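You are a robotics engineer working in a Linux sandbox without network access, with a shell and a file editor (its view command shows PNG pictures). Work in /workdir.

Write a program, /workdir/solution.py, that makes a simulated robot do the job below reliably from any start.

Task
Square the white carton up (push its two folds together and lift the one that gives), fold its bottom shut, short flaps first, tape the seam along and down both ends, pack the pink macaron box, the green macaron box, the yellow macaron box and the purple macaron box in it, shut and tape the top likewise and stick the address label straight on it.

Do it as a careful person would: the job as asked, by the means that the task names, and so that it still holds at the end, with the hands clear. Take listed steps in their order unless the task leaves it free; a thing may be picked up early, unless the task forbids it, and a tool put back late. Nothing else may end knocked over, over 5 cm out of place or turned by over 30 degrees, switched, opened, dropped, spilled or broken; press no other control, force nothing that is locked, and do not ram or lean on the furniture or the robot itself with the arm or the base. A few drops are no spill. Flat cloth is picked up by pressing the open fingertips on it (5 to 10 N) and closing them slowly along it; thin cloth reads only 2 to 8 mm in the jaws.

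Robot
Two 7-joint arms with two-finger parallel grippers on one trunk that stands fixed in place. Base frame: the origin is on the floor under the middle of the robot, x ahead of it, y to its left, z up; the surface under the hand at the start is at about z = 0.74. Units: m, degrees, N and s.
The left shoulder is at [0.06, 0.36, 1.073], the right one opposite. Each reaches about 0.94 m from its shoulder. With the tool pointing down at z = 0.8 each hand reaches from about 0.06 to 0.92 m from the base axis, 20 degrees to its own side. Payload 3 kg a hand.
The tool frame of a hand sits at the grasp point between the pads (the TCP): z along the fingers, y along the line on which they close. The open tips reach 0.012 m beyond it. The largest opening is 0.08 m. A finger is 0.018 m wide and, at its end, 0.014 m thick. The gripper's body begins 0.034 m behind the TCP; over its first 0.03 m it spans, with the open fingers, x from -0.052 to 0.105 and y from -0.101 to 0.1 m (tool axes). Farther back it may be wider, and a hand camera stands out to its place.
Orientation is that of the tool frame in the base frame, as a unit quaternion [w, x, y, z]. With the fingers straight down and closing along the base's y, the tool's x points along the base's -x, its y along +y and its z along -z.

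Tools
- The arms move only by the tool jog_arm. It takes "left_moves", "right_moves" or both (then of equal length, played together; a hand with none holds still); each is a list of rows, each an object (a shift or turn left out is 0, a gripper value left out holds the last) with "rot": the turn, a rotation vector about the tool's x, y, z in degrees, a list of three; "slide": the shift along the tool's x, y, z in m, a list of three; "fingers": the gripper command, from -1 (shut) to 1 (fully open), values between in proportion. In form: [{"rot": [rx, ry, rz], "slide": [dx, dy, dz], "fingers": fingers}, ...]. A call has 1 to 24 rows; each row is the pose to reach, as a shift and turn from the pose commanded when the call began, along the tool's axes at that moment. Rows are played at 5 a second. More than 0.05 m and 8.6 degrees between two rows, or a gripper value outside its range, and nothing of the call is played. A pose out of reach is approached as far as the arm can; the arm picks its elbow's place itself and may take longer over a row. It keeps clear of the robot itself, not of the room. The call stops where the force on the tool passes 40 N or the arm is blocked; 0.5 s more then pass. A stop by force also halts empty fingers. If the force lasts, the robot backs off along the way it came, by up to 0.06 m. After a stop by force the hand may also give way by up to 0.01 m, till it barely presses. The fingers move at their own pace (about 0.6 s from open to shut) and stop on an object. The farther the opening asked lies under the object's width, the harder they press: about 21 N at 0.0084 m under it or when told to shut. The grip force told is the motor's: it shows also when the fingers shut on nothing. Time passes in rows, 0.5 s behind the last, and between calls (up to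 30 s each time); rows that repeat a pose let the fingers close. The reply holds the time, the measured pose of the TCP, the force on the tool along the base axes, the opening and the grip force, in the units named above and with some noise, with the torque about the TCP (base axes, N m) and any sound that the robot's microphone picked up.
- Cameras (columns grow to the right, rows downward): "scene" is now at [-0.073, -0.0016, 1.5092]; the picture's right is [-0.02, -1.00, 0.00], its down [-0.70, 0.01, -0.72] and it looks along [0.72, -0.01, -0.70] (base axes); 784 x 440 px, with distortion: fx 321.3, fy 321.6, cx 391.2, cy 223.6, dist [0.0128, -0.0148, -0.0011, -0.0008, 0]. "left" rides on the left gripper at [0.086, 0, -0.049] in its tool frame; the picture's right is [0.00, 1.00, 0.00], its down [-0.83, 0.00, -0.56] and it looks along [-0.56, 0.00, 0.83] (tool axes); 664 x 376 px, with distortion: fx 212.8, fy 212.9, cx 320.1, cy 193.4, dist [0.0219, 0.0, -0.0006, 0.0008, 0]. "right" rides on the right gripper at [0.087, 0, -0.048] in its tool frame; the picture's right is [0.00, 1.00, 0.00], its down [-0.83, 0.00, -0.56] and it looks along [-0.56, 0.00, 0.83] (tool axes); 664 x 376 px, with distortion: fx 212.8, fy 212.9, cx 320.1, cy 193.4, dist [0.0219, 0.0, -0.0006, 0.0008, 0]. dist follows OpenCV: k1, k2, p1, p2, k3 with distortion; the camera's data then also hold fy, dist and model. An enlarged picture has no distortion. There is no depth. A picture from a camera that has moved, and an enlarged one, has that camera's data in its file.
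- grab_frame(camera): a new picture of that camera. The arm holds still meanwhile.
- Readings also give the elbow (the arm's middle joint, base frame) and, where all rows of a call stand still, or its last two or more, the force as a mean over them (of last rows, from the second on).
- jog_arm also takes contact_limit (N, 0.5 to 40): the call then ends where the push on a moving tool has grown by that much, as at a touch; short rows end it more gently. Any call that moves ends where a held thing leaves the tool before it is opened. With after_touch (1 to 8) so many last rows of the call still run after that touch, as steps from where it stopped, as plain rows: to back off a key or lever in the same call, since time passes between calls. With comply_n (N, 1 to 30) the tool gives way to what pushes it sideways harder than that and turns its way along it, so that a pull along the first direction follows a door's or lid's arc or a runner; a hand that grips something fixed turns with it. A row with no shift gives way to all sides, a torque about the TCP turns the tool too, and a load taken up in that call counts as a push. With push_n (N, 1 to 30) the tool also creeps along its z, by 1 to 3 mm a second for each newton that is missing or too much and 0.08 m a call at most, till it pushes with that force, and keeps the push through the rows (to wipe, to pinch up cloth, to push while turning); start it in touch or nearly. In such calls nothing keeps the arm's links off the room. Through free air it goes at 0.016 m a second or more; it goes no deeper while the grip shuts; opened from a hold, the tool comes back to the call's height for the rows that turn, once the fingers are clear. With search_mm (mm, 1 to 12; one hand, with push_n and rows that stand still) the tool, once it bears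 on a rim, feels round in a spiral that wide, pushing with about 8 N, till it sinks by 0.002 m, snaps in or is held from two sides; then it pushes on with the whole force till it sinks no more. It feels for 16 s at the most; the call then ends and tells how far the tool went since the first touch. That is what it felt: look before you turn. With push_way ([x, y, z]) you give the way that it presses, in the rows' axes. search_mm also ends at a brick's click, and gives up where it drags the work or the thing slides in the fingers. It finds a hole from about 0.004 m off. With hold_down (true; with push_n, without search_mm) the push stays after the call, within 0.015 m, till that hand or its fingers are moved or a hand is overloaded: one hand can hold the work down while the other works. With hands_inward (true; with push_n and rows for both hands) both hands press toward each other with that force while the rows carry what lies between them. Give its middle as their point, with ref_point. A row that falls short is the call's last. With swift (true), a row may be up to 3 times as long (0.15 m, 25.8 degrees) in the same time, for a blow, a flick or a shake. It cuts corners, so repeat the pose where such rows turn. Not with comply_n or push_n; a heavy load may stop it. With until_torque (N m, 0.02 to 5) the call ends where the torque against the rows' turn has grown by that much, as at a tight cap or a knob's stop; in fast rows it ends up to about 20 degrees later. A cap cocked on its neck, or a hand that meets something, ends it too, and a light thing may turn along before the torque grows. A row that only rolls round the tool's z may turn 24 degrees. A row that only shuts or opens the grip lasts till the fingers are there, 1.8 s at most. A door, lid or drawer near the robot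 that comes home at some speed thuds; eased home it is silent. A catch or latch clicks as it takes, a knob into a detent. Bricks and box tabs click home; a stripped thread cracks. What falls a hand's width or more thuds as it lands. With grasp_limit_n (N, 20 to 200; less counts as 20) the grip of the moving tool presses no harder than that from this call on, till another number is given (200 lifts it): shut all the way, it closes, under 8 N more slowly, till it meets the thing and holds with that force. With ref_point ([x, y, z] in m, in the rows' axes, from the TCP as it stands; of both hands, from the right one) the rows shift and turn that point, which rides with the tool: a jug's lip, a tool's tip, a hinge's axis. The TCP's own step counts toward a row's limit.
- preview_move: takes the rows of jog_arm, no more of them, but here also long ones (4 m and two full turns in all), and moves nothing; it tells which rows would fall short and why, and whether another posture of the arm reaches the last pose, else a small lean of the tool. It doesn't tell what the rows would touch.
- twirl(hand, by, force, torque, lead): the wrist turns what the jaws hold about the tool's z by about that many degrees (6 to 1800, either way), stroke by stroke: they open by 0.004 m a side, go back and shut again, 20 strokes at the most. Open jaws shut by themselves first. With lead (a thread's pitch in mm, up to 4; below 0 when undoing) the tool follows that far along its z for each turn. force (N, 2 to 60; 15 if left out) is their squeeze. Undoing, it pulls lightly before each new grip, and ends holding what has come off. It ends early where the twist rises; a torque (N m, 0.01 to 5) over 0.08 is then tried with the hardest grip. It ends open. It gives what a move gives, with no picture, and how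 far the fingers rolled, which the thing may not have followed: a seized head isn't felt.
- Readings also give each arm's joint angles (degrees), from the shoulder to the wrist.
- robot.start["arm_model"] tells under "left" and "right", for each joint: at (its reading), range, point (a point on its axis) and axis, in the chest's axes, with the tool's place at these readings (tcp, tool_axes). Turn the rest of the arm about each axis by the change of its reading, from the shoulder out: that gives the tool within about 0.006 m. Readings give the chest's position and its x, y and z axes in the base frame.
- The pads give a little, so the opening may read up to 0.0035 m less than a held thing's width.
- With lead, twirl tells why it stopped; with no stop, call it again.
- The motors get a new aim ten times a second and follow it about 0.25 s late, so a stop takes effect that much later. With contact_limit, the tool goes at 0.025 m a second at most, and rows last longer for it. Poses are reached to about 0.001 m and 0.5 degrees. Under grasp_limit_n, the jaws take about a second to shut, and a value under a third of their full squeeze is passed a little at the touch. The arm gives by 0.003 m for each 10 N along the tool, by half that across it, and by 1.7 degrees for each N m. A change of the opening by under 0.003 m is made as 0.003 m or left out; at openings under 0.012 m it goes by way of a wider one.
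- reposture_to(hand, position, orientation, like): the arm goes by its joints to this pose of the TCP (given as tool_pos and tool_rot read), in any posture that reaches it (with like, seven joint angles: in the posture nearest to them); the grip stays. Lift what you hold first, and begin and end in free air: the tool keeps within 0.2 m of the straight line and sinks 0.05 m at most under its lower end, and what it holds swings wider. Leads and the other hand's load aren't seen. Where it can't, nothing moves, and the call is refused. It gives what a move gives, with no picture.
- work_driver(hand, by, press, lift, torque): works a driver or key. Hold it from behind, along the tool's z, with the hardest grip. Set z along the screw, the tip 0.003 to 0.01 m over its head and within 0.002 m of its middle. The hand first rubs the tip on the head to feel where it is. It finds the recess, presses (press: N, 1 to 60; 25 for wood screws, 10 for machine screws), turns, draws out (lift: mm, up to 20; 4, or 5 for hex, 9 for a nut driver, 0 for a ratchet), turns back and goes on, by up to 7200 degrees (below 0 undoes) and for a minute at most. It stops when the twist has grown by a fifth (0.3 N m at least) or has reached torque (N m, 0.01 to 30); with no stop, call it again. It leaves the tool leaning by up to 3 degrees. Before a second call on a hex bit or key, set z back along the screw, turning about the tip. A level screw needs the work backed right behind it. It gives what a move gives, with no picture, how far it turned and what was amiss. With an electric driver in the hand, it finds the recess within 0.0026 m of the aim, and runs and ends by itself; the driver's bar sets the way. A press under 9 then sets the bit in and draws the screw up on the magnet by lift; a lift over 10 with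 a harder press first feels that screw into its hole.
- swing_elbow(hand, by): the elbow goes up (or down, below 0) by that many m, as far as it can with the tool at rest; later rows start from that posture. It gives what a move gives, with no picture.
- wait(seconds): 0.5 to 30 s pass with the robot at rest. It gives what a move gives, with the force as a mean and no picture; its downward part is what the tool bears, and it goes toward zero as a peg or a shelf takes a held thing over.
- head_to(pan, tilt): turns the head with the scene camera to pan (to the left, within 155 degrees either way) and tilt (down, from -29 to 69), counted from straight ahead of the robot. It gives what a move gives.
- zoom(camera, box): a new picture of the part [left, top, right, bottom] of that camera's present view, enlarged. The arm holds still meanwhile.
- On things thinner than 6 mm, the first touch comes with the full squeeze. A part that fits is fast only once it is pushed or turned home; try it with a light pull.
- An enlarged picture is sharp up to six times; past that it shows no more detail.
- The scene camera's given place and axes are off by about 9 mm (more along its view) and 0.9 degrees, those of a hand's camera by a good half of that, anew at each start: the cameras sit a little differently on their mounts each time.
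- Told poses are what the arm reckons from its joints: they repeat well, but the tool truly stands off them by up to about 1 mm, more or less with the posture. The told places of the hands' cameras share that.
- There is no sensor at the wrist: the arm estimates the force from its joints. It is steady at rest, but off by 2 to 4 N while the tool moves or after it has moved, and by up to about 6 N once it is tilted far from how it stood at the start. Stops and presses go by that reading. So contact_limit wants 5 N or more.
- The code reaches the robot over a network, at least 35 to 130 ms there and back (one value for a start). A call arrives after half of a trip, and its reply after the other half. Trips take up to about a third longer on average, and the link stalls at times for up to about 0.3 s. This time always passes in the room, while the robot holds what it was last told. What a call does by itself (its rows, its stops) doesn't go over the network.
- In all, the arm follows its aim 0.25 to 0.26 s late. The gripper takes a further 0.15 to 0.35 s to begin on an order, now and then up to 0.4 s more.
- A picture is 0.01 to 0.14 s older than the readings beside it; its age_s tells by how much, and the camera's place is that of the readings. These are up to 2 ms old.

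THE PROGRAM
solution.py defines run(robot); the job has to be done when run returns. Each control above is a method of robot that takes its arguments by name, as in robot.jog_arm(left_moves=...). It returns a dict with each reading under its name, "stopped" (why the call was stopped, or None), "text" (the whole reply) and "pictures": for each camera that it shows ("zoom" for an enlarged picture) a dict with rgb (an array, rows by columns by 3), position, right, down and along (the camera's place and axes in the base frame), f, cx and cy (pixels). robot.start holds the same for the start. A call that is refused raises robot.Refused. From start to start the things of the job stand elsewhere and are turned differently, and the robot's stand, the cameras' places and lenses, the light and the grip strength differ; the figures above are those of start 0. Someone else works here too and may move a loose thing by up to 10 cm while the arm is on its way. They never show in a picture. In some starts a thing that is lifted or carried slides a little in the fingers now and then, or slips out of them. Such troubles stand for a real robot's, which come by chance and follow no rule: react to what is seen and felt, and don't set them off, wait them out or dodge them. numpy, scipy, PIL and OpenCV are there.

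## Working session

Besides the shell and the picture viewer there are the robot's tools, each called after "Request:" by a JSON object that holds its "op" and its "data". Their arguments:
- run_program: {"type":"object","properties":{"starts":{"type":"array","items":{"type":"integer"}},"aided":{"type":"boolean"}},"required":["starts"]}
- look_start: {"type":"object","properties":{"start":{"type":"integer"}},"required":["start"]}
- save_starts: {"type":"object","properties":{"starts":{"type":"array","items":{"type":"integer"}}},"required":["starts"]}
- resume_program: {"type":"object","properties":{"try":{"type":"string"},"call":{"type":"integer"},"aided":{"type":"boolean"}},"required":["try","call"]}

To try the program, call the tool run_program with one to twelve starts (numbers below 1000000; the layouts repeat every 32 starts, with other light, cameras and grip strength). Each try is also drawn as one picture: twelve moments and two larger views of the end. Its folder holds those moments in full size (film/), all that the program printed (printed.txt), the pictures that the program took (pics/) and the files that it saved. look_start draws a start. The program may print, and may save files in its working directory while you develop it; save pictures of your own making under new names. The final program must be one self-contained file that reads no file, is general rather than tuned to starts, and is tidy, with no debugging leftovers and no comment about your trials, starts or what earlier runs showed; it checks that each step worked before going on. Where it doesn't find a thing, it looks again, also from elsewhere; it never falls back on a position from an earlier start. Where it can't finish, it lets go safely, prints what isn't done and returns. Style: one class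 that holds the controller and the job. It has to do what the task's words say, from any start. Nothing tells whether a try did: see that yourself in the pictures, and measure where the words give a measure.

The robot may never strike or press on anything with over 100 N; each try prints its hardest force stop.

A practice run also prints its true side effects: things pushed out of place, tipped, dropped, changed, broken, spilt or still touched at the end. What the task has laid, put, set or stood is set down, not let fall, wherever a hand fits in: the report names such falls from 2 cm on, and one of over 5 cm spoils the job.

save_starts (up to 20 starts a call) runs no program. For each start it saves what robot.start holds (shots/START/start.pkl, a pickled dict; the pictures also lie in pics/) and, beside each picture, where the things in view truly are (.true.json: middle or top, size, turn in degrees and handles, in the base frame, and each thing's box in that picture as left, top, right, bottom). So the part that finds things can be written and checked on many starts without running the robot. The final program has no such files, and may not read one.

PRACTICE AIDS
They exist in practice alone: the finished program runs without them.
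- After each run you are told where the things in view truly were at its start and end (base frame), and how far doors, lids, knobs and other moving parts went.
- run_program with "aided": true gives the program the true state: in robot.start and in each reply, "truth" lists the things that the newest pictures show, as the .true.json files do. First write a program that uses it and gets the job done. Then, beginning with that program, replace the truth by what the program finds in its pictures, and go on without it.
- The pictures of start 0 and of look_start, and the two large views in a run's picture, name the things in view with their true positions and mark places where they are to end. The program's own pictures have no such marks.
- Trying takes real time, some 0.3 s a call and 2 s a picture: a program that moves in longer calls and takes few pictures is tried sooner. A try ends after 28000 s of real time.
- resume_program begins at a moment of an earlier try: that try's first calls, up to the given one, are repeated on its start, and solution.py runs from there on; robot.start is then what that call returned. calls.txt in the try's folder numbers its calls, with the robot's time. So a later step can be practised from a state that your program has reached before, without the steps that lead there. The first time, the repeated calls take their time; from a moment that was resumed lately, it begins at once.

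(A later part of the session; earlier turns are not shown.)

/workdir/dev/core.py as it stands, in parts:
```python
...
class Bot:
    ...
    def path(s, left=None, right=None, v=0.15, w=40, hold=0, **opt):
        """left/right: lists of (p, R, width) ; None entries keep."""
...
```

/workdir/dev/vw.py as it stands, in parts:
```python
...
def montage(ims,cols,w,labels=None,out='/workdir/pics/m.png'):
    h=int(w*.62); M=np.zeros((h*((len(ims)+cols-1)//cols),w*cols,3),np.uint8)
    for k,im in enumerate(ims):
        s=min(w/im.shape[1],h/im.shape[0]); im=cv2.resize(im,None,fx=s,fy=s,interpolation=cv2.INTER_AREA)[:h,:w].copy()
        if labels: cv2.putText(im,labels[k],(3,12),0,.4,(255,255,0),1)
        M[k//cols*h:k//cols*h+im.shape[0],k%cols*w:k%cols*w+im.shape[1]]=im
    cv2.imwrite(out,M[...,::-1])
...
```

Request:
{"op": "run_program", "data": {"starts": [33,35,36,37,38,41,74,77,47], "aided": true}}

```text
start 33: the program ran to its end; ended at 690 s after 388 calls; force stops 0; side effects: none; picture: runs/040_start33/film.png
truly, at the start (base frame, m): pink macaron box middle [0.575, 0.362, 0.762], turned 1.0 degrees; white carton inside top [0.547, 0.2, 0.823], turned -86.0 degrees; green macaron box middle [0.519, 0.527, 0.762], turned 129.0 degrees; yellow macaron box middle [0.721, -0.419, 0.762], turned 26.0 degrees; purple macaron box middle [0.745, -0.325, 0.762], turned -1.0 degrees; address label middle [0.755, 0.4, 0.815], turned -90.0 degrees; red tape gun middle [0.664, -0.201, 0.769], turned 2.0 degrees; white carton right bottom flap middle [0.518, 0.003, 0.745], turned to -0.0 degrees (shut 90.0, open 0.0); white carton right wall middle [0.61, 0.009, 0.745], turned to 2.0 degrees (shut 90.0, open 0.0); white carton back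 bottom flap middle [0.511, 0.037, 0.751], turned to 0.0 degrees (shut 90.0, open 0.0); white carton back wall middle [0.608, 0.044, 0.751], turned to 178.0 degrees (shut 90.0, open 0.0); white carton left bottom flap middle [0.501, 0.232, 0.748], turned to 0.0 degrees (shut 90.0, open 0.0); white carton front bottom flap middle [0.5, 0.197, 0.742], turned to 0.0 degrees (shut 90.0, open 0.0); white carton back top flap middle [0.704, 0.051, 0.751], turned to 0.0 degrees (shut 90.0, open 0.0); white carton left wall middle [0.594, 0.239, 0.748], turned to 2.0 degrees (shut 90.0, open 0.0); white carton left top flap middle [0.686, 0.246, 0.748], turned to 0.0 degrees (shut 90.0, open 0.0)
truly, at the end (base frame, m): white carton middle [0.564, 0.093, 0.797], turned -12.0 degrees; pink macaron box middle [0.636, -0.008, 0.77], turned -102.0 degrees; white carton inside top [0.546, 0.014, 0.748], turned -12.0 degrees; green macaron box middle [0.464, 0.032, 0.77], turned 78.0 degrees; yellow macaron box middle [0.591, 0.004, 0.77], turned 78.0 degrees; purple macaron box middle [0.518, 0.019, 0.769], turned 78.0 degrees; address label middle [0.755, 0.4, 0.815], turned -90.0 degrees; white carton front top flap middle [0.557, 0.062, 0.877], turned to 53.1 degrees (shut 90.0, open 0.0); white carton back top flap middle [0.542, -0.036, 0.877], turned to 53.2 degrees (shut 90.0, open 0.0); white carton left top flap middle [0.475, 0.03, 0.85], turned to 88.8 degrees (shut 90.0, open 0.0); white carton back wall middle [0.535, -0.068, 0.797], turned to 92.4 degrees (shut 90.0, open 0.0); white carton right top flap middle [0.624, -0.005, 0.85], turned to 88.8 degrees (shut 90.0, open 0.0); white carton left wall middle [0.435, 0.037, 0.797], turned to 87.6 degrees (shut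 90.0, open 0.0); red tape gun middle [0.786, -0.174, 0.767], turned -125.0 degrees; label feeder middle [0.781, 0.4, 0.777], turned -90.0 degrees; white carton front bottom flap middle [0.555, 0.054, 0.742], turned to 90.0 degrees (shut 90.0, open 0.0)
truly, parts that move: white carton right bottom flap turns from 90 (shut) to 0 (open) degrees: -0 at the start, -0 to 121.1 on the way, 89.7 at the end; white carton right wall turns from 90 (shut) to 0 (open) degrees: 2 at the start, 2 to 126 on the way, 87.6 at the end; white carton back bottom flap turns from 90 (shut) to 0 (open) degrees: 0 at the start, -77.8 to 90.3 on the way, 90 at the end; white carton back wall turns from 90 (shut) to 0 (open) degrees: 178 at the start, 54 to 178 on the way, 92.4 at the end; white carton left bottom flap turns from 90 (shut) to 0 (open) degrees: 0 at the start, 0 to 119.4 on the way, 89.7 at the end; white carton front bottom flap turns from 90 (shut) to 0 (open) degrees: 0 at the start, -78.5 to 90.3 on the way, 90 at the end; white carton back top flap turns from 90 (shut) to 0 (open) degrees: 0 at the start, -86.9 to 90.3 on the way, 53.2 at the end; white carton left wall turns from 90 (shut) to 0 (open) degrees: 2 at the start, 2 to 126 on the way, 87.6 at the end
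Stopped because the right hand fell short of its goal. Not done: tape the top; stick the label on

start 35: the program ran to its end; ended at 542 s after 302 calls; force stops 1, the hardest at 40 N; side effects: pc purple was dropped, not set down; purple macaron box was let fall 17 cm into its place; picture: runs/040_start35/film.png
truly, at the start (base frame, m): white carton middle [0.695, 0.13, 0.742], turned -90.0 degrees; pink macaron box middle [0.625, 0.312, 0.762], turned 1.0 degrees; white carton inside top [0.645, 0.13, 0.823], turned -90.0 degrees; green macaron box middle [0.65, 0.408, 0.762], turned -164.0 degrees; yellow macaron box middle [0.643, -0.419, 0.762], turned -48.0 degrees; purple macaron box middle [0.776, -0.431, 0.762], turned 90.0 degrees; address label middle [0.805, 0.35, 0.815], turned -90.0 degrees; white carton back bottom flap middle [0.599, -0.03, 0.751], turned to 0.0 degrees (shut 90.0, open 0.0); white carton left bottom flap middle [0.602, 0.165, 0.748], turned to 0.0 degrees (shut 90.0, open 0.0); white carton back wall middle [0.695, -0.03, 0.751], turned to 178.0 degrees (shut 90.0, open 0.0); white carton front bottom flap middle [0.599, 0.13, 0.742], turned to 0.0 degrees (shut 90.0, open 0.0); white carton left wall middle [0.695, 0.165, 0.748], turned to 2.0 degrees (shut 90.0, open 0.0); red tape gun middle [0.714, -0.251, 0.769], turned 2.0 degrees; white carton back top flap middle [0.791, -0.03, 0.751], turned to 0.0 degrees (shut 90.0, open 0.0); label feeder middle [0.831, 0.35, 0.777], turned -90.0 degrees; white carton left top flap middle [0.787, 0.165, 0.748], turned to 0.0 degrees (shut 90.0, open 0.0)
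truly, at the end (base frame, m): white carton middle [0.571, 0.09, 0.798], turned -5.0 degrees; pink macaron box middle [0.654, 0.0, 0.77], turned -95.0 degrees; white carton inside top [0.564, 0.009, 0.748], turned -5.0 degrees; green macaron box middle [0.478, 0.017, 0.77], turned 86.0 degrees; yellow macaron box middle [0.6, 0.003, 0.769], turned -94.0 degrees; purple macaron box middle [0.675, -0.153, 0.762], turned 46.0 degrees; address label middle [0.805, 0.35, 0.815], turned -90.0 degrees; white carton front top flap middle [0.573, 0.119, 0.882], turned to -46.1 degrees (shut 90.0, open 0.0); white carton back top flap middle [0.56, -0.112, 0.865], turned to -73.5 degrees (shut 90.0, open 0.0); white carton left top flap middle [0.417, 0.02, 0.872], turned to -55.5 degrees (shut 90.0, open 0.0); white carton back wall middle [0.563, -0.073, 0.797], turned to 92.4 degrees (shut 90.0, open 0.0); red tape gun middle [0.713, -0.248, 0.769], turned 2.0 degrees; white carton right top flap middle [0.717, -0.003, 0.872], turned to -55.4 degrees (shut 90.0, open 0.0); white carton left wall middle [0.45, 0.019, 0.798], turned to 87.6 degrees (shut 90.0, open 0.0)
truly, parts that move: white carton back bottom flap turns from 90 (shut) to 0 (open) degrees: 0 at the start, -78.6 to 90.4 on the way, 89.9 at the end; white carton left bottom flap turns from 90 (shut) to 0 (open) degrees: 0 at the start, 0 to 123.8 on the way, 89.7 at the end; white carton back wall turns from 90 (shut) to 0 (open) degrees: 178 at the start, 54.1 to 178 on the way, 92.4 at the end; white carton front bottom flap turns from 90 (shut) to 0 (open) degrees: 0 at the start, -78.1 to 90.1 on the way, 89.9 at the end; white carton left wall turns from 90 (shut) to 0 (open) degrees: 2 at the start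, 2 to 125.9 on the way, 87.6 at the end; white carton back top flap turns from 90 (shut) to 0 (open) degrees: 0 at the start, -137.6 to 2.5 on the way, -73.5 at the end; white carton left top flap turns from 90 (shut) to 0 (open) degrees: 0 at the start, -97.8 to 0 on the way, -55.5 at the end; white carton right bottom flap turns from 90 (shut) to 0 (open) degrees: -0 at the start, -0 to 118.3 on the way, 89.7 at the end
Stopped because stopped in row 3 (right hand): the force on the tool passed its limit at 40 N (the readings are from after the stop); the commanded pose is now the measured one. Not done: pack the boxes; fold the top shut; tape the top; stick the label on

start 36: the program ran to its end; ended at 774 s after 427 calls; force stops 0; side effects: none; picture: runs/040_start36/film.png
truly, at the start (base frame, m): white carton middle [0.617, 0.129, 0.742], turned -90.0 degrees; pink macaron box middle [0.572, 0.343, 0.762], turned 4.0 degrees; white carton inside top [0.567, 0.129, 0.823], turned -90.0 degrees; green macaron box middle [0.593, 0.518, 0.762], turned 108.0 degrees; yellow macaron box middle [0.556, -0.385, 0.762], turned 76.0 degrees; purple macaron box middle [0.749, -0.422, 0.762], turned 172.0 degrees; address label middle [0.751, 0.394, 0.815], turned -67.0 degrees; white carton back bottom flap middle [0.521, -0.031, 0.751], turned to 0.0 degrees (shut 90.0, open 0.0); white carton left bottom flap middle [0.524, 0.164, 0.748], turned to 0.0 degrees (shut 90.0, open 0.0); white carton back wall middle [0.617, -0.031, 0.751], turned to 178.0 degrees (shut 90.0, open 0.0); white carton left wall middle [0.617, 0.164, 0.748], turned to 2.0 degrees (shut 90.0, open 0.0); white carton front bottom flap middle [0.521, 0.129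, 0.742], turned to 0.0 degrees (shut 90.0, open 0.0); white carton back top flap middle [0.713, -0.031, 0.751], turned to 0.0 degrees (shut 90.0, open 0.0); label feeder middle [0.775, 0.404, 0.777], turned -67.0 degrees; red tape gun middle [0.748, -0.202, 0.769], turned -3.0 degrees; white carton left top flap middle [0.709, 0.164, 0.748], turned to 0.0 degrees (shut 90.0, open 0.0)
truly, at the end (base frame, m): white carton middle [0.595, 0.081, 0.797], turned -12.0 degrees; pink macaron box middle [0.668, -0.02, 0.77], turned -101.0 degrees; white carton inside top [0.578, 0.001, 0.748], turned -12.0 degrees; green macaron box middle [0.495, 0.017, 0.77], turned 78.0 degrees; purple macaron box middle [0.542, 0.01, 0.769], turned -102.0 degrees; address label middle [0.751, 0.394, 0.815], turned -67.0 degrees; white carton back top flap middle [0.576, -0.041, 0.853], turned to 90.0 degrees (shut 90.0, open 0.0); white carton front top flap middle [0.587, 0.041, 0.853], turned to 90.3 degrees (shut 90.0, open 0.0); white carton left top flap middle [0.507, 0.017, 0.849], turned to 90.0 degrees (shut 90.0, open 0.0); white carton back wall middle [0.567, -0.081, 0.797], turned to 92.4 degrees (shut 90.0, open 0.0); white carton right top flap middle [0.656, -0.017, 0.849], turned to 90.0 degrees (shut 90.0, open 0.0); white carton left wall middle [0.467, 0.024, 0.797], turned to 87.6 degrees (shut 90.0, open 0.0); label feeder middle [0.775, 0.404, 0.777], turned -67.0 degrees; white carton right wall middle [0.696, -0.024, 0.797], turned to 87.6 degrees (shut 90.0, open 0.0)
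truly, parts that move: white carton back bottom flap turns from 90 (shut) to 0 (open) degrees: 0 at the start, -78.5 to 90.4 on the way, 90 at the end; white carton left bottom flap turns from 90 (shut) to 0 (open) degrees: 0 at the start, 0 to 119.3 on the way, 89.7 at the end; white carton back wall turns from 90 (shut) to 0 (open) degrees: 178 at the start, 54.1 to 178 on the way, 92.4 at the end; white carton left wall turns from 90 (shut) to 0 (open) degrees: 2 at the start, 2 to 125.9 on the way, 87.6 at the end; white carton front bottom flap turns from 90 (shut) to 0 (open) degrees: 0 at the start, -78.3 to 90.3 on the way, 90 at the end; white carton back top flap turns from 90 (shut) to 0 (open) degrees: 0 at the start, -87 to 90.3 on the way, 90 at the end; white carton left top flap turns from 90 (shut) to 0 (open) degrees: 0 at the start, -96.7 to 120.8 on the way, 90 at the end; white carton right bottom flap turns from 90 (shut) to 0 (open) degrees: -0 at the start, -0 to 120.7 on the way, 89.8 at the end
Stopped because the right hand fell short of its goal. Not done: tape the top; stick the label on

start 37: the program ran to its end; ended at 529 s after 282 calls; force stops 1, the hardest at 42 N; side effects: pc purple was dropped, not set down; purple macaron box was let fall 17 cm into its place; picture: runs/040_start37/film.png
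truly, at the start (base frame, m): pink macaron box middle [0.585, 0.314, 0.762], turned 1.0 degrees; white carton inside top [0.668, 0.139, 0.823], turned -109.0 degrees; green macaron box middle [0.602, 0.479, 0.762], turned 156.0 degrees; yellow macaron box middle [0.618, -0.475, 0.762], turned -146.0 degrees; purple macaron box middle [0.868, -0.399, 0.762], turned 9.0 degrees; address label middle [0.761, 0.372, 0.815], turned -79.0 degrees; white carton left bottom flap middle [0.639, 0.186, 0.748], turned to 0.0 degrees (shut 90.0, open 0.0); white carton front bottom flap middle [0.624, 0.154, 0.742], turned to 0.0 degrees (shut 90.0, open 0.0); white carton left wall middle [0.727, 0.156, 0.748], turned to 2.0 degrees (shut 90.0, open 0.0); label feeder middle [0.786, 0.377, 0.777], turned -79.0 degrees; white carton back wall middle [0.663, -0.028, 0.751], turned to 178.0 degrees (shut 90.0, open 0.0); white carton right bottom flap middle [0.564, -0.031, 0.745], turned to -0.0 degrees (shut 90.0, open 0.0); white carton back bottom flap middle [0.572, 0.003, 0.751], turned to 0.0 degrees (shut 90.0, open 0.0); white carton back top flap middle [0.754, -0.06, 0.751], turned to 0.0 degrees (shut 90.0, open 0.0); red tape gun middle [0.746, -0.264, 0.769], turned 8.0 degrees; white carton left top flap middle [0.814, 0.126, 0.748], turned to 0.0 degrees (shut 90.0, open 0.0)
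truly, at the end (base frame, m): white carton middle [0.602, 0.081, 0.797], turned -16.0 degrees; pink macaron box middle [0.668, -0.023, 0.77], turned -106.0 degrees; white carton inside top [0.58, 0.002, 0.748], turned -16.0 degrees; green macaron box middle [0.496, 0.031, 0.77], turned 77.0 degrees; yellow macaron box middle [0.619, -0.008, 0.77], turned -107.0 degrees; purple macaron box middle [0.585, 0.011, 0.81], turned -13.0 degrees; address label middle [0.761, 0.372, 0.815], turned -79.0 degrees; white carton back top flap middle [0.555, -0.107, 0.88], turned to -47.9 degrees (shut 90.0, open 0.0); white carton front top flap middle [0.611, 0.109, 0.881], turned to -47.1 degrees (shut 90.0, open 0.0); white carton left top flap middle [0.502, 0.026, 0.874], turned to 52.8 degrees (shut 90.0, open 0.0); white carton right top flap middle [0.668, -0.024, 0.879], turned to 43.7 degrees (shut 90.0, open 0.0); white carton back wall middle [0.563, -0.078, 0.797], turned to 92.4 degrees (shut 90.0, open 0.0); white carton left wall middle [0.471, 0.033, 0.797], turned to 87.6 degrees (shut 90.0, open 0.0); red tape gun middle [0.745, -0.264, 0.769], turned 7.0 degrees; white carton right wall middle [0.695, -0.031, 0.797], turned to 87.6 degrees (shut 90.0, open 0.0); label feeder middle [0.786, 0.377, 0.777], turned -79.0 degrees
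truly, parts that move: white carton left bottom flap turns from 90 (shut) to 0 (open) degrees: 0 at the start, 0 to 125.3 on the way, 89.8 at the end; white carton front bottom flap turns from 90 (shut) to 0 (open) degrees: 0 at the start, -78.4 to 90.3 on the way, 90.1 at the end; white carton left wall turns from 90 (shut) to 0 (open) degrees: 2 at the start, 2 to 125.7 on the way, 87.6 at the end; white carton back wall turns from 90 (shut) to 0 (open) degrees: 178 at the start, 54.3 to 178 on the way, 92.4 at the end; white carton right bottom flap turns from 90 (shut) to 0 (open) degrees: -0 at the start, -0 to 117.8 on the way, 89.8 at the end; white carton back bottom flap turns from 90 (shut) to 0 (open) degrees: 0 at the start, -78.7 to 90.3 on the way, 90 at the end; white carton back top flap turns from 90 (shut) to 0 (open) degrees: 0 at the start, -87.1 to 2.6 on the way, -47.9 at the end; white carton left top flap turns from 90 (shut) to 0 (open) degrees: 0 at the start, -98.8 to 99.6 on the way, 52.8 at the end
Stopped because stopped in row 19 (right hand): the force on the tool passed its limit at 42 N (the readings are from after the stop); the commanded pose is now the measured one. Not done: fold the top shut; tape the top; stick the label on

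start 38: the program ran to its end; ended at 803 s after 479 calls; force stops 1, the hardest at 43 N; side effects: pc purple was dropped, not set down; purple macaron box was let fall 20 cm into its place; picture: runs/040_start38/film.png
truly, at the start (base frame, m): white carton middle [0.645, 0.13, 0.742], turned -90.0 degrees; pink macaron box middle [0.624, 0.292, 0.762], turned -8.0 degrees; white carton inside top [0.595, 0.13, 0.823], turned -90.0 degrees; green macaron box middle [0.594, 0.487, 0.762], turned 92.0 degrees; yellow macaron box middle [0.623, -0.404, 0.762], turned 77.0 degrees; purple macaron box middle [0.809, -0.446, 0.762], turned -116.0 degrees; address label middle [0.755, 0.35, 0.815], turned -90.0 degrees; red tape gun middle [0.664, -0.251, 0.769], turned 2.0 degrees; white carton right bottom flap middle [0.553, -0.065, 0.745], turned to -0.0 degrees (shut 90.0, open 0.0); white carton back bottom flap middle [0.549, -0.03, 0.751], turned to 0.0 degrees (shut 90.0, open 0.0); white carton back wall middle [0.645, -0.03, 0.751], turned to 178.0 degrees (shut 90.0, open 0.0); white carton back top flap middle [0.741, -0.03, 0.751], turned to 0.0 degrees (shut 90.0, open 0.0); white carton left bottom flap middle [0.553, 0.165, 0.748], turned to 0.0 degrees (shut 90.0, open 0.0); white carton front bottom flap middle [0.549, 0.13, 0.742], turned to 0.0 degrees (shut 90.0, open 0.0); white carton left wall middle [0.645, 0.165, 0.748], turned to 2.0 degrees (shut 90.0, open 0.0); label feeder middle [0.781, 0.35, 0.777], turned -90.0 degrees
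truly, at the end (base frame, m): white carton middle [0.563, 0.092, 0.797], turned -12.0 degrees; pink macaron box middle [0.635, -0.007, 0.77], turned -103.0 degrees; white carton inside top [0.546, 0.012, 0.748], turned -12.0 degrees; green macaron box middle [0.459, 0.03, 0.77], turned 80.0 degrees; yellow macaron box middle [0.588, 0.002, 0.77], turned 77.0 degrees; purple macaron box middle [0.511, 0.022, 0.769], turned -100.0 degrees; address label middle [0.755, 0.35, 0.815], turned -90.0 degrees; white carton front top flap middle [0.554, 0.052, 0.853], turned to 90.3 degrees (shut 90.0, open 0.0); red tape gun middle [0.614, -0.337, 0.767], turned 31.0 degrees; white carton back top flap middle [0.543, -0.03, 0.853], turned to 90.0 degrees (shut 90.0, open 0.0); white carton left top flap middle [0.475, 0.029, 0.849], turned to 90.0 degrees (shut 90.0, open 0.0); white carton back wall middle [0.534, -0.069, 0.797], turned to 92.4 degrees (shut 90.0, open 0.0); white carton right top flap middle [0.623, -0.007, 0.849], turned to 90.0 degrees (shut 90.0, open 0.0); white carton left wall middle [0.435, 0.036, 0.797], turned to 87.6 degrees (shut 90.0, open 0.0); label feeder middle [0.781, 0.35, 0.777], turned -90.0 degrees; white carton right wall middle [0.663, -0.014, 0.797], turned to 87.6 degrees (shut 90.0, open 0.0)
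truly, parts that move: white carton right bottom flap turns from 90 (shut) to 0 (open) degrees: -0 at the start, -0 to 122.7 on the way, 89.7 at the end; white carton back bottom flap turns from 90 (shut) to 0 (open) degrees: 0 at the start, -78.7 to 90.3 on the way, 90 at the end; white carton back wall turns from 90 (shut) to 0 (open) degrees: 178 at the start, 54.2 to 178 on the way, 92.4 at the end; white carton back top flap turns from 90 (shut) to 0 (open) degrees: 0 at the start, -86.7 to 90.4 on the way, 90 at the end; white carton left bottom flap turns from 90 (shut) to 0 (open) degrees: 0 at the start, 0 to 118.9 on the way, 89.7 at the end; white carton front bottom flap turns from 90 (shut) to 0 (open) degrees: 0 at the start, -78.1 to 90.3 on the way, 90 at the end; white carton left wall turns from 90 (shut) to 0 (open) degrees: 2 at the start, 2 to 125.8 on the way, 87.6 at the end; white carton left top flap turns from 90 (shut) to 0 (open) degrees: 0 at the start, -99.9 to 121.6 on the way, 90 at the end
Stopped because these things are not to be seen: gun. Not done: tape the top; stick the label on

start 41: the program ran to its end; ended at 788 s after 450 calls; force stops 0; side effects: none; picture: runs/040_start41/film.png
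truly, at the start (base frame, m): white carton middle [0.67, 0.037, 0.742], turned -100.0 degrees; pink macaron box middle [0.524, 0.237, 0.762], turned 9.0 degrees; white carton inside top [0.621, 0.046, 0.823], turned -100.0 degrees; green macaron box middle [0.595, 0.383, 0.762], turned -49.0 degrees; yellow macaron box middle [0.723, -0.567, 0.762], turned -70.0 degrees; purple macaron box middle [0.496, -0.484, 0.762], turned -2.0 degrees; address label middle [0.769, 0.267, 0.815], turned -73.0 degrees; red tape gun middle [0.607, -0.311, 0.769], turned 11.0 degrees; white carton right bottom flap middle [0.545, -0.138, 0.745], turned to -0.0 degrees (shut 90.0, open 0.0); label feeder middle [0.793, 0.275, 0.777], turned -73.0 degrees; white carton back bottom flap middle [0.547, -0.103, 0.751], turned to 0.0 degrees (shut 90.0, open 0.0); white carton left bottom flap middle [0.585, 0.088, 0.748], turned to 0.0 degrees (shut 90.0, open 0.0); white carton back wall middle [0.642, -0.12, 0.751], turned to 178.0 degrees (shut 90.0, open 0.0); white carton left wall middle [0.676, 0.072, 0.748], turned to 2.0 degrees (shut 90.0, open 0.0); white carton front bottom flap middle [0.575, 0.054, 0.742], turned to 0.0 degrees (shut 90.0, open 0.0); white carton back top flap middle [0.737, -0.137, 0.751], turned to 0.0 degrees (shut 90.0, open 0.0)
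truly, at the end (base frame, m): white carton middle [0.516, 0.119, 0.797], turned -12.0 degrees; pink macaron box middle [0.591, 0.02, 0.77], turned -100.0 degrees; white carton inside top [0.499, 0.039, 0.748], turned -12.0 degrees; green macaron box middle [0.415, 0.059, 0.77], turned -102.0 degrees; yellow macaron box middle [0.543, 0.029, 0.77], turned -101.0 degrees; address label middle [0.769, 0.267, 0.815], turned -73.0 degrees; white carton front top flap middle [0.51, 0.087, 0.877], turned to 53.1 degrees (shut 90.0, open 0.0); white carton back top flap middle [0.495, -0.011, 0.877], turned to 53.1 degrees (shut 90.0, open 0.0); white carton left top flap middle [0.428, 0.056, 0.85], turned to 88.8 degrees (shut 90.0, open 0.0); white carton right top flap middle [0.576, 0.02, 0.85], turned to 88.8 degrees (shut 90.0, open 0.0); white carton back wall middle [0.488, -0.042, 0.797], turned to 92.4 degrees (shut 90.0, open 0.0); white carton left wall middle [0.388, 0.063, 0.797], turned to 87.6 degrees (shut 90.0, open 0.0); white carton right wall middle [0.616, 0.013, 0.797], turned to 87.6 degrees (shut 90.0, open 0.0); label feeder middle [0.793, 0.275, 0.777], turned -73.0 degrees; white carton front bottom flap middle [0.508, 0.079, 0.742], turned to 90.0 degrees (shut 90.0, open 0.0)
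truly, parts that move: white carton right bottom flap turns from 90 (shut) to 0 (open) degrees: -0 at the start, -0 to 119.7 on the way, 89.7 at the end; white carton back bottom flap turns from 90 (shut) to 0 (open) degrees: 0 at the start, -77.9 to 90.3 on the way, 90 at the end; white carton left bottom flap turns from 90 (shut) to 0 (open) degrees: 0 at the start, 0 to 120.3 on the way, 89.7 at the end; white carton back wall turns from 90 (shut) to 0 (open) degrees: 178 at the start, 54.5 to 178 on the way, 92.4 at the end; white carton left wall turns from 90 (shut) to 0 (open) degrees: 2 at the start, 2 to 125.5 on the way, 87.6 at the end; white carton front bottom flap turns from 90 (shut) to 0 (open) degrees: 0 at the start, -77.8 to 90.3 on the way, 90 at the end; white carton back top flap turns from 90 (shut) to 0 (open) degrees: 0 at the start, -88.1 to 90.3 on the way, 53.1 at the end; white carton right wall turns from 90 (shut) to 0 (open) degrees: 2 at the start, 2 to 125.5 on the way, 87.6 at the end
Stopped because these things are not to be seen: gun. Not done: tape the top; stick the label on

start 74: the program ran to its end; ended at 108 s after 68 calls; force stops 1, the hardest at 40 N; side effects: none; picture: runs/040_start74/film.png
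truly, at the start (base frame, m): white carton middle [0.645, 0.18, 0.742], turned -90.0 degrees; pink macaron box middle [0.64, 0.382, 0.762], turned -63.0 degrees; white carton inside top [0.595, 0.18, 0.823], turned -90.0 degrees; green macaron box middle [0.566, 0.515, 0.762], turned -15.0 degrees; yellow macaron box middle [0.591, -0.398, 0.762], turned 63.0 degrees; purple macaron box middle [0.851, -0.033, 0.762], turned -86.0 degrees; address label middle [0.755, 0.4, 0.815], turned -90.0 degrees; white carton back wall middle [0.645, 0.02, 0.751], turned to 178.0 degrees (shut 90.0, open 0.0); white carton back bottom flap middle [0.549, 0.02, 0.751], turned to 0.0 degrees (shut 90.0, open 0.0); white carton back top flap middle [0.741, 0.02, 0.751], turned to 0.0 degrees (shut 90.0, open 0.0); red tape gun middle [0.664, -0.201, 0.769], turned 2.0 degrees; white carton left bottom flap middle [0.553, 0.215, 0.748], turned to 0.0 degrees (shut 90.0, open 0.0); white carton front bottom flap middle [0.549, 0.18, 0.742], turned to 0.0 degrees (shut 90.0, open 0.0); white carton left wall middle [0.645, 0.215, 0.748], turned to 2.0 degrees (shut 90.0, open 0.0); white carton front top flap middle [0.741, 0.18, 0.742], turned to 0.0 degrees (shut 90.0, open 0.0); white carton left top flap middle [0.737, 0.215, 0.748], turned to 0.0 degrees (shut 90.0, open 0.0)
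truly, at the end (base frame, m): white carton middle [0.503, 0.103, 0.742], turned -88.0 degrees; pink macaron box middle [0.64, 0.382, 0.762], turned -63.0 degrees; white carton inside top [0.453, 0.101, 0.824], turned -88.0 degrees; green macaron box middle [0.566, 0.515, 0.762], turned -15.0 degrees; yellow macaron box middle [0.591, -0.398, 0.762], turned 63.0 degrees; purple macaron box middle [0.788, -0.377, 0.762], turned -87.0 degrees; address label middle [0.755, 0.4, 0.815], turned -90.0 degrees; red tape gun middle [0.664, -0.201, 0.769], turned 2.0 degrees; white carton left wall middle [0.501, 0.139, 0.757], turned to 7.8 degrees (shut 90.0, open 0.0); white carton left top flap middle [0.594, 0.143, 0.757], turned to -0.7 degrees (shut 90.0, open 0.0); white carton left bottom flap middle [0.409, 0.135, 0.756], turned to 0.8 degrees (shut 90.0, open 0.0); white carton right wall middle [0.51, -0.092, 0.753], turned to 7.8 degrees (shut 90.0, open 0.0); white carton back wall middle [0.509, -0.055, 0.767], turned to 172.2 degrees (shut 90.0, open 0.0); white carton right top flap middle [0.603, -0.088, 0.753], turned to 0.7 degrees (shut 90.0, open 0.0); white carton front top flap middle [0.599, 0.107, 0.742], turned to 0.6 degrees (shut 90.0, open 0.0); white carton back top flap middle [0.605, -0.052, 0.767], turned to -0.1 degrees (shut 90.0, open 0.0)
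truly, parts that move: white carton back wall turns from 90 (shut) to 0 (open) degrees: 178 at the start, 156.9 to 178 on the way, 172.2 at the end; white carton back bottom flap turns from 90 (shut) to 0 (open) degrees: 0 at the start, 0 to 0 on the way, 0 at the end; white carton back top flap turns from 90 (shut) to 0 (open) degrees: 0 at the start, -0.1 to 0 on the way, -0.1 at the end; white carton left bottom flap turns from 90 (shut) to 0 (open) degrees: 0 at the start, 0 to 0.8 on the way, 0.8 at the end; white carton front bottom flap turns from 90 (shut) to 0 (open) degrees: 0 at the start, 0 to 0.1 on the way, 0.1 at the end; white carton left wall turns from 90 (shut) to 0 (open) degrees: 2 at the start, 2 to 23.1 on the way, 7.8 at the end; white carton front top flap turns from 90 (shut) to 0 (open) degrees: 0 at the start, 0 to 0.6 on the way, 0.6 at the end; white carton left top flap turns from 90 (shut) to 0 (open) degrees: 0 at the start, -0.7 to 0 on the way, -0.7 at the end
Stopped because stopped in row 16 (right hand): the force on the tool passed its limit at 40 N (the readings are from after the stop); the commanded pose is now the measured one. Not done: square the carton up; fold its bottom shut; tape the bottom; turn the carton upright; pack the boxes; fold the top shut; tape the top; stick the label on

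start 77: the program ran to its end; ended at 854 s after 484 calls; force stops 0; side effects: none; picture: runs/040_start77/film.png
truly, at the start (base frame, m): pink macaron box middle [0.796, 0.456, 0.762], turned -3.0 degrees; white carton inside top [0.645, 0.13, 0.823], turned -90.0 degrees; green macaron box middle [0.658, 0.355, 0.762], turned -176.0 degrees; yellow macaron box middle [0.835, -0.44, 0.762], turned -38.0 degrees; purple macaron box middle [0.728, -0.408, 0.762], turned 88.0 degrees; address label middle [0.805, 0.35, 0.815], turned -90.0 degrees; white carton left bottom flap middle [0.602, 0.165, 0.748], turned to 0.0 degrees (shut 90.0, open 0.0); white carton front bottom flap middle [0.599, 0.13, 0.742], turned to 0.0 degrees (shut 90.0, open 0.0); white carton right bottom flap middle [0.603, -0.065, 0.745], turned to -0.0 degrees (shut 90.0, open 0.0); white carton back bottom flap middle [0.599, -0.03, 0.751], turned to 0.0 degrees (shut 90.0, open 0.0); white carton left wall middle [0.695, 0.165, 0.748], turned to 2.0 degrees (shut 90.0, open 0.0); red tape gun middle [0.714, -0.251, 0.769], turned 2.0 degrees; white carton back wall middle [0.695, -0.03, 0.751], turned to 178.0 degrees (shut 90.0, open 0.0); white carton left top flap middle [0.787, 0.165, 0.748], turned to 0.0 degrees (shut 90.0, open 0.0); white carton front top flap middle [0.791, 0.13, 0.742], turned to 0.0 degrees (shut 90.0, open 0.0)
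truly, at the end (base frame, m): white carton middle [0.602, 0.081, 0.797], turned -12.0 degrees; pink macaron box middle [0.672, -0.018, 0.77], turned -103.0 degrees; white carton inside top [0.585, 0.002, 0.748], turned -12.0 degrees; green macaron box middle [0.504, 0.016, 0.77], turned 79.0 degrees; yellow macaron box middle [0.626, -0.01, 0.769], turned 77.0 degrees; purple macaron box middle [0.55, 0.009, 0.769], turned 79.0 degrees; address label middle [0.805, 0.35, 0.815], turned -90.0 degrees; white carton front top flap middle [0.595, 0.05, 0.878], turned to 52.9 degrees (shut 90.0, open 0.0); white carton back top flap middle [0.58, -0.048, 0.878], turned to 52.8 degrees (shut 90.0, open 0.0); white carton left top flap middle [0.514, 0.018, 0.85], turned to 88.8 degrees (shut 90.0, open 0.0); white carton back wall middle [0.574, -0.08, 0.797], turned to 92.3 degrees (shut 90.0, open 0.0); white carton right top flap middle [0.662, -0.017, 0.85], turned to 88.8 degrees (shut 90.0, open 0.0); white carton left wall middle [0.473, 0.025, 0.797], turned to 87.7 degrees (shut 90.0, open 0.0); white carton right wall middle [0.702, -0.024, 0.797], turned to 87.7 degrees (shut 90.0, open 0.0)
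truly, parts that move: white carton left bottom flap turns from 90 (shut) to 0 (open) degrees: 0 at the start, 0 to 118.4 on the way, 89.7 at the end; white carton front bottom flap turns from 90 (shut) to 0 (open) degrees: 0 at the start, -78.3 to 90.1 on the way, 90 at the end; white carton right bottom flap turns from 90 (shut) to 0 (open) degrees: -0 at the start, -0 to 122.4 on the way, 89.7 at the end; white carton back bottom flap turns from 90 (shut) to 0 (open) degrees: 0 at the start, -78 to 90.3 on the way, 90 at the end; white carton left wall turns from 90 (shut) to 0 (open) degrees: 2 at the start, 2 to 126.3 on the way, 87.7 at the end; white carton back wall turns from 90 (shut) to 0 (open) degrees: 178 at the start, 53.7 to 178 on the way, 92.3 at the end; white carton left top flap turns from 90 (shut) to 0 (open) degrees: 0 at the start, -97.7 to 121.8 on the way, 88.8 at the end; white carton front top flap turns from 90 (shut) to 0 (open) degrees: 0 at the start, -86.5 to 90 on the way, 52.9 at the end
Stopped because these things are not to be seen: gun. Not done: tape the top; stick the label on

start 47: the program ran to its end; ended at 823 s after 465 calls; force stops 0; side effects: pc pink was dropped, not set down; pink macaron box was let fall 6 cm into its place; purple macaron box was let fall 2 cm into its place; picture: runs/040_start47/film.png
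truly, at the start (base frame, m): white carton middle [0.585, 0.151, 0.742], turned -94.0 degrees; pink macaron box middle [0.596, 0.34, 0.762], turned -8.0 degrees; white carton inside top [0.536, 0.155, 0.823], turned -94.0 degrees; green macaron box middle [0.595, 0.489, 0.762], turned -20.0 degrees; yellow macaron box middle [0.606, -0.414, 0.762], turned -44.0 degrees; purple macaron box middle [0.837, -0.434, 0.762], turned -150.0 degrees; address label middle [0.735, 0.39, 0.815], turned -97.0 degrees; white carton back wall middle [0.574, -0.008, 0.751], turned to 178.0 degrees (shut 90.0, open 0.0); white carton back top flap middle [0.67, -0.015, 0.751], turned to 0.0 degrees (shut 90.0, open 0.0); red tape gun middle [0.679, -0.229, 0.769], turned 7.0 degrees; label feeder middle [0.761, 0.387, 0.777], turned -97.0 degrees; white carton left wall middle [0.588, 0.186, 0.748], turned to 2.0 degrees (shut 90.0, open 0.0); white carton back bottom flap middle [0.477, -0.001, 0.751], turned to 0.0 degrees (shut 90.0, open 0.0); white carton left bottom flap middle [0.496, 0.193, 0.748], turned to 0.0 degrees (shut 90.0, open 0.0); white carton left top flap middle [0.68, 0.179, 0.748], turned to 0.0 degrees (shut 90.0, open 0.0); white carton front bottom flap middle [0.489, 0.158, 0.742], turned to 0.0 degrees (shut 90.0, open 0.0)
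truly, at the end (base frame, m): white carton middle [0.552, 0.1, 0.797], turned -11.0 degrees; pink macaron box middle [0.61, 0.0, 0.77], turned 73.0 degrees; white carton inside top [0.536, 0.02, 0.748], turned -11.0 degrees; green macaron box middle [0.451, 0.036, 0.77], turned -101.0 degrees; address label middle [0.735, 0.39, 0.815], turned -97.0 degrees; white carton front top flap middle [0.544, 0.06, 0.853], turned to 90.3 degrees (shut 90.0, open 0.0); white carton back top flap middle [0.534, -0.021, 0.853], turned to 90.0 degrees (shut 90.0, open 0.0); white carton left top flap middle [0.465, 0.036, 0.849], turned to 90.0 degrees (shut 90.0, open 0.0); white carton back wall middle [0.526, -0.061, 0.797], turned to 92.4 degrees (shut 90.0, open 0.0); white carton right top flap middle [0.614, 0.003, 0.849], turned to 90.0 degrees (shut 90.0, open 0.0); red tape gun middle [0.793, -0.179, 0.789], turned 162.0 degrees; white carton left wall middle [0.425, 0.042, 0.797], turned to 87.6 degrees (shut 90.0, open 0.0); label feeder middle [0.761, 0.387, 0.777], turned -97.0 degrees; white carton front bottom flap middle [0.544, 0.06, 0.742], turned to 90.0 degrees (shut 90.0, open 0.0); white carton right wall middle [0.654, -0.004, 0.797], turned to 87.6 degrees (shut 90.0, open 0.0)
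truly, parts that move: white carton back wall turns from 90 (shut) to 0 (open) degrees: 178 at the start, 53.5 to 178 on the way, 92.4 at the end; white carton back top flap turns from 90 (shut) to 0 (open) degrees: 0 at the start, -87 to 90.3 on the way, 90 at the end; white carton left wall turns from 90 (shut) to 0 (open) degrees: 2 at the start, 2 to 126.5 on the way, 87.6 at the end; white carton back bottom flap turns from 90 (shut) to 0 (open) degrees: 0 at the start, -78.3 to 90.3 on the way, 90 at the end; white carton left bottom flap turns from 90 (shut) to 0 (open) degrees: 0 at the start, 0 to 118.3 on the way, 89.7 at the end; white carton left top flap turns from 90 (shut) to 0 (open) degrees: 0 at the start, -98 to 121.7 on the way, 90 at the end; white carton front bottom flap turns from 90 (shut) to 0 (open) degrees: 0 at the start, -78 to 90.3 on the way, 90 at the end; white carton front top flap turns from 90 (shut) to 0 (open) degrees: 0 at the start, -86.6 to 90.3 on the way, 90.3 at the end
Stopped because these things are not to be seen: gun. Not done: tape the top; stick the label on
```

```bash
cd /workdir/runs
python3 - <<'E'
import cv2,glob,sys,numpy as np
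sys.path.insert(0,'/workdir/dev'); import vw
ims=[];lab=[]
for s in (33,36,38,41,77,47,35,37):
    f=sorted(glob.glob(f'/workdir/runs/040_start{s}/film/*.png'))[-1]; im=cv2.imread(f)[...,::-1]; h,w=im.shape[:2]
    ims.append(im[int(h*.12):int(h*.8),int(w*.3):int(w*.85)]); lab.append(str(s))
vw.montage(ims,3,520,lab)
E
grep -H "left the tool" 040*/log.txt | cut -c1-150
```

```text
(no output)
```

View /workdir/pics/m.png

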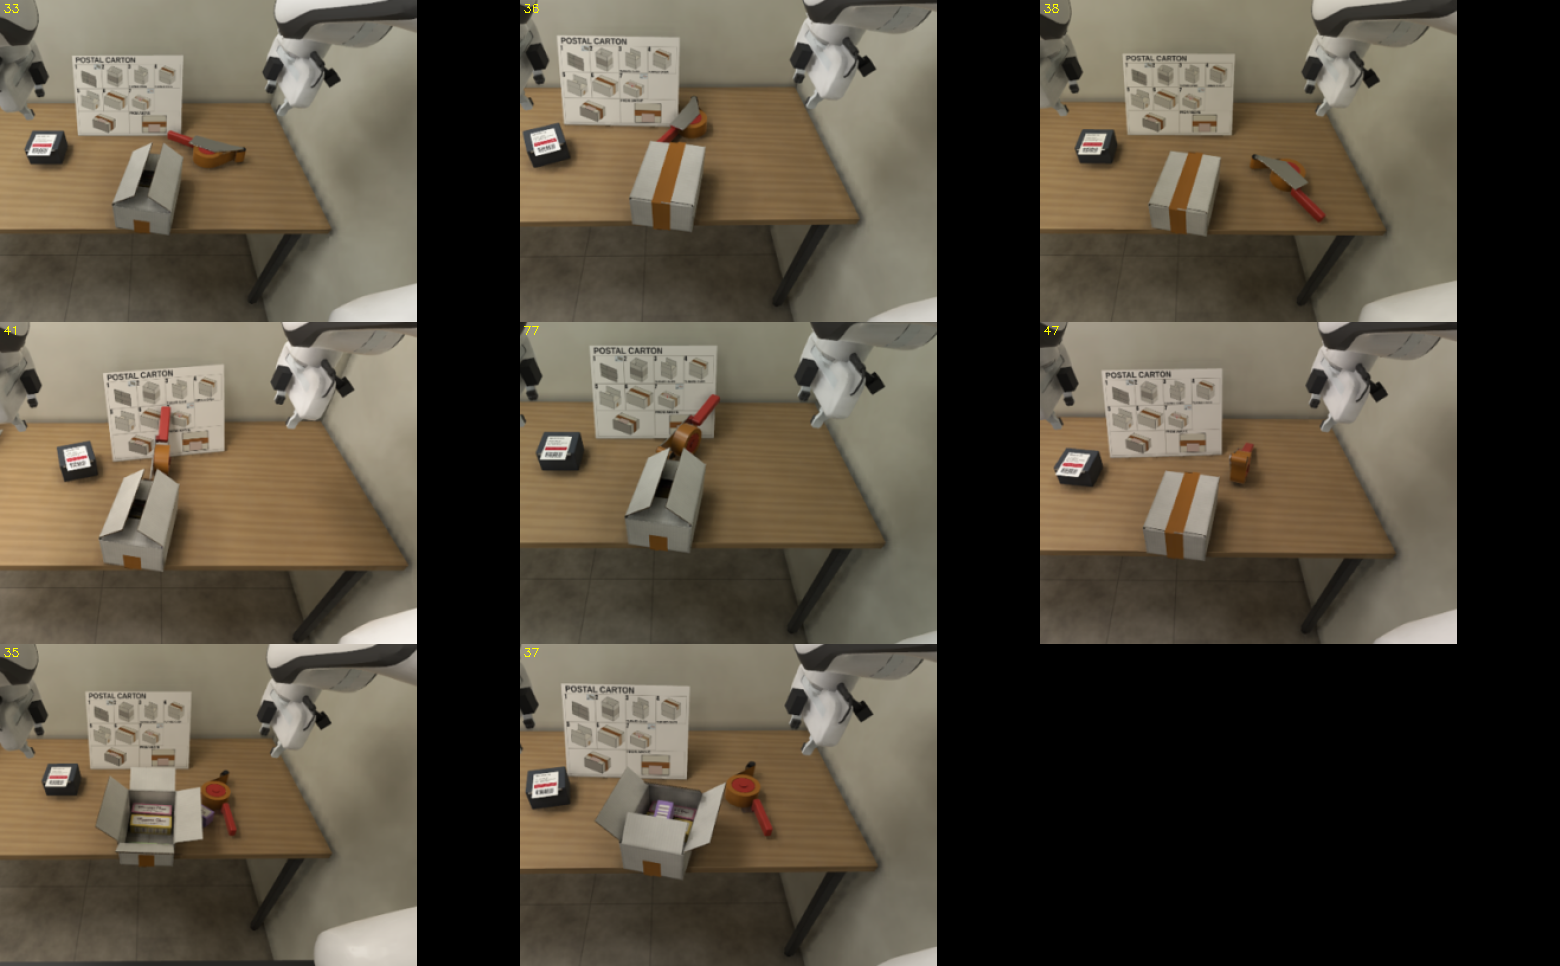

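```bash
cd /workdir/runs; sed -n '/open_and_stand/,$p' 040_start74/log.txt | grep -v "^ *File\|^ *~\|^ *self\|^ *raise" | cut -c1-220 | head -30; cat 040_start74/stops.txt | tail -28; for s in 33 36 41 47; do grep -A9 -m1 "open_and_stand" 040_start$s/log.txt | grep open_and | sed -n 3,6p | cut -c1-200; done
```

```text
#60 t95 open_and_stand:827<square_up:865 L[484 296 834] F[-2 0 1] o25 R[486 -137 833] F[2 -1 0] o25 | bw178 in[459 161 823] y-90
  sight flat ('scene', 'left', 'right') True 0.70 moved [0 0] err [ 0 -1] 0
#64 t97 open_and_stand:830<square_up:865 L[484 295 774] F[-2 2 2] o25 R[487 -138 773] F[0 -1 1] o25 | bw178 in[459 161 823] y-90
#65 t98 open_and_stand:831<square_up:865 L[484 295 754] F[-1 1 3] o25 R[486 -137 753] F[1 -1 -1] o25 | bw178 in[459 161 823] y-90
#66 t100 open_and_stand:833<square_up:865 L[484 282 754] F[0 22 4] o25 R[487 -125 752] F[2 -22 5] o25 | bw178 in[459 159 824] y-90
#67 t104 open_and_stand:834<square_up:865 L[485 266 851] F[-2 4 3] o25 R[487 -124 752] F[1 -4 0] o25 STOP stopped in row 16 (right hand): the force on the tool passed its limit at 40 N (the readings are from after th | b
, 6, 8, 10, 13, 16)], speed=0.04)
                    ^^^^^^^^^^^^^^^^^^^^^^^^^^^^^^^^^^^^^^^^^^^^^^^^^^^^^^^^^
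    return self.move([pair[0] for pair in pairs], [pair[1] for pair in pairs], **options)
RuntimeError: stopped in row 16 (right hand): the force on the tool passed its limit at 40 N (the readings are from after the stop); the commanded pose is now the measured one

#68 t108 park:361<let_go:1472 L[540 280 1130] F[0 1 1] o80 R[540 -278 1130] F[0 -1 -1] o80 heard: thud | bw172 in[453 101 824] y-88 lw8 rw8
chest position: [0.0002, -0.0, 1.0729]
chest axes: [[1.0, 0.0, 0.0], [0.0, 1.0, 0.0], [0.0, 0.0, 1.0]]
head pan, tilt: [-0.1, 47.0]
stopped in row 1 (right hand): the force on the tool changed by as much as was asked; the commanded pose now lies on the row's line, as far along as the tool got
#67 time: 104.1
left_tool_pos: [0.4849, 0.2663, 0.8509]
left_tool_rot: [-0.004, 0.706, 0.708, 0.0]
left_contact_force: [-2.4, 4.1, 3.2]
left_torque: [0.01, -0.23, -0.02]
left_opening: 0.0252
left_gripper_force: 0.1
left_joint angles: [21.2, 6.8, -8.4, 149.6, 2.0, 24.0, -78.8]
left_elbow: [0.1751, 0.3281, 1.3771]
right_tool_pos: [0.4866, -0.1244, 0.7517]
right_tool_rot: [0.002, 0.707, -0.707, 0.002]
right_contact_force: [0.6, -3.7, 0.1]
right_torque: [0.07, 0.08, 0.07]
right_opening: 0.0247
right_gripper_force: 0.1
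right_joint angles: [26.6, 28.8, 1.7, 136.7, -4.5, 14.8, -57.6]
right_elbow: [0.26, -0.257, 1.31]
left joints allow a turn about the tool's z of: [130.0, -200.0]
right joints allow a turn about the tool's z of: [220.0, -190.0]
chest position: [0.0002, -0.0, 1.0729]
chest axes: [[1.0, 0.0, 0.0], [0.0, 1.0, 0.0], [0.0, 0.0, 1.0]]
head pan, tilt: [-0.1, 47.0]
stops so far: 1, the hardest at 40 N
stopped in row 16 (right hand): the force on the tool passed its limit at 40 N (the readings are from after the stop); the commanded pose is now the measured one
#57 t81 open_and_stand:831<square_up:865 L[486 297 755] F[-2 0 0] o26 R[488 -136 754] F[-2 -2 1] o25 | bw178 in[456 162 823] y-89
#58 t83 open_and_stand:833<square_up:865 L[486 284 755] F[-1 23 2] o26 R[488 -123 752] F[-2 -24 8] o25 | bw178 in[456 160 824] y-89
#59 t86 open_and_stand:834<square_up:865 L[486 265 856] F[0 11 0] o26 R[487 -121 752] F[-2 -19 7] o25 | bw152 in[457 117 866] y-89 lw28 rw28
#60 t90 open_and_stand:837<square_up:865 L[486 234 963] F[0 3 -2] o26 R[488 -73 963] F[-2 -2 2] o25 | bw89 in[457  79 959] y-90 lw91 rw91
#44 t61 open_and_stand:831<square_up:865 L[486 275 754] F[0 -1 2] o24 R[574 -146 754] F[0 -2 0] o24 | bw178 in[485 138 823] y-78
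#45 t63 open_and_stand:833<square_up:865 L[488 263 754] F[-6 20 6] o25 R[573 -136 753] F[3 -20 3] o25 | bw178 in[486 136 823] y-78
#46 t67 open_and_stand:834<square_up:865 L[492 244 855] F[-1 9 4] o25 R[572 -134 752] F[1 -18 6] o25 | bw152 in[495  94 866] y-78 lw28 rw28
#47 t71 open_and_stand:837<square_up:865 L[499 215 962] F[0 -1 1] o24 R[562 -85 963] F[2 -2 -2] o24 | bw89 in[503  58 959] y-79 lw91 rw91
#44 t65 open_and_stand:831<square_up:865 L[417 173 754] F[-1 0 0] o25 R[464 -256 755] F[-1 -2 2] o25 | bw178 in[404  33 823] y-84
#45 t67 open_and_stand:833<square_up:865 L[418 161 754] F[-1 25 4] o25 R[462 -243 753] F[2 -28 7] o25 | bw178 in[405  36 823] y-84
#46 t71 open_and_stand:834<square_up:865 L[421 142 855] F[-2 14 3] o25 R[461 -241 752] F[-1 -20 4] o25 | bw152 in[409  -7 866] y-84 lw28 rw28
#47 t75 open_and_stand:837<square_up:865 L[424 111 962] F[0 2 -2] o25 R[458 -193 963] F[-3 -2 -1] o25 | bw89 in[414 -45 959] y-85 lw91 rw91
#66 t92 open_and_stand:831<square_up:865 L[485 256 754] F[-1 0 1] o25 R[490 -173 754] F[-2 1 1] o26 | bw178 in[459 119 823] y-89
#67 t94 open_and_stand:833<square_up:865 L[484 246 754] F[-2 30 3] o25 R[490 -162 752] F[-2 -24 6] o26 | bw178 in[460 121 824] y-89
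#68 t98 open_and_stand:834<square_up:865 L[485 226 856] F[1 17 4] o25 R[491 -160 752] F[-2 -18 5] o26 | bw152 in[461  77 866] y-89 lw28 rw28
#69 t102 open_and_stand:837<square_up:865 L[484 194 963] F[0 4 1] o25 R[489 -112 963] F[-1 -1 -2] o26 | bw88 in[460  39 959] y-90 lw92 rw92
```

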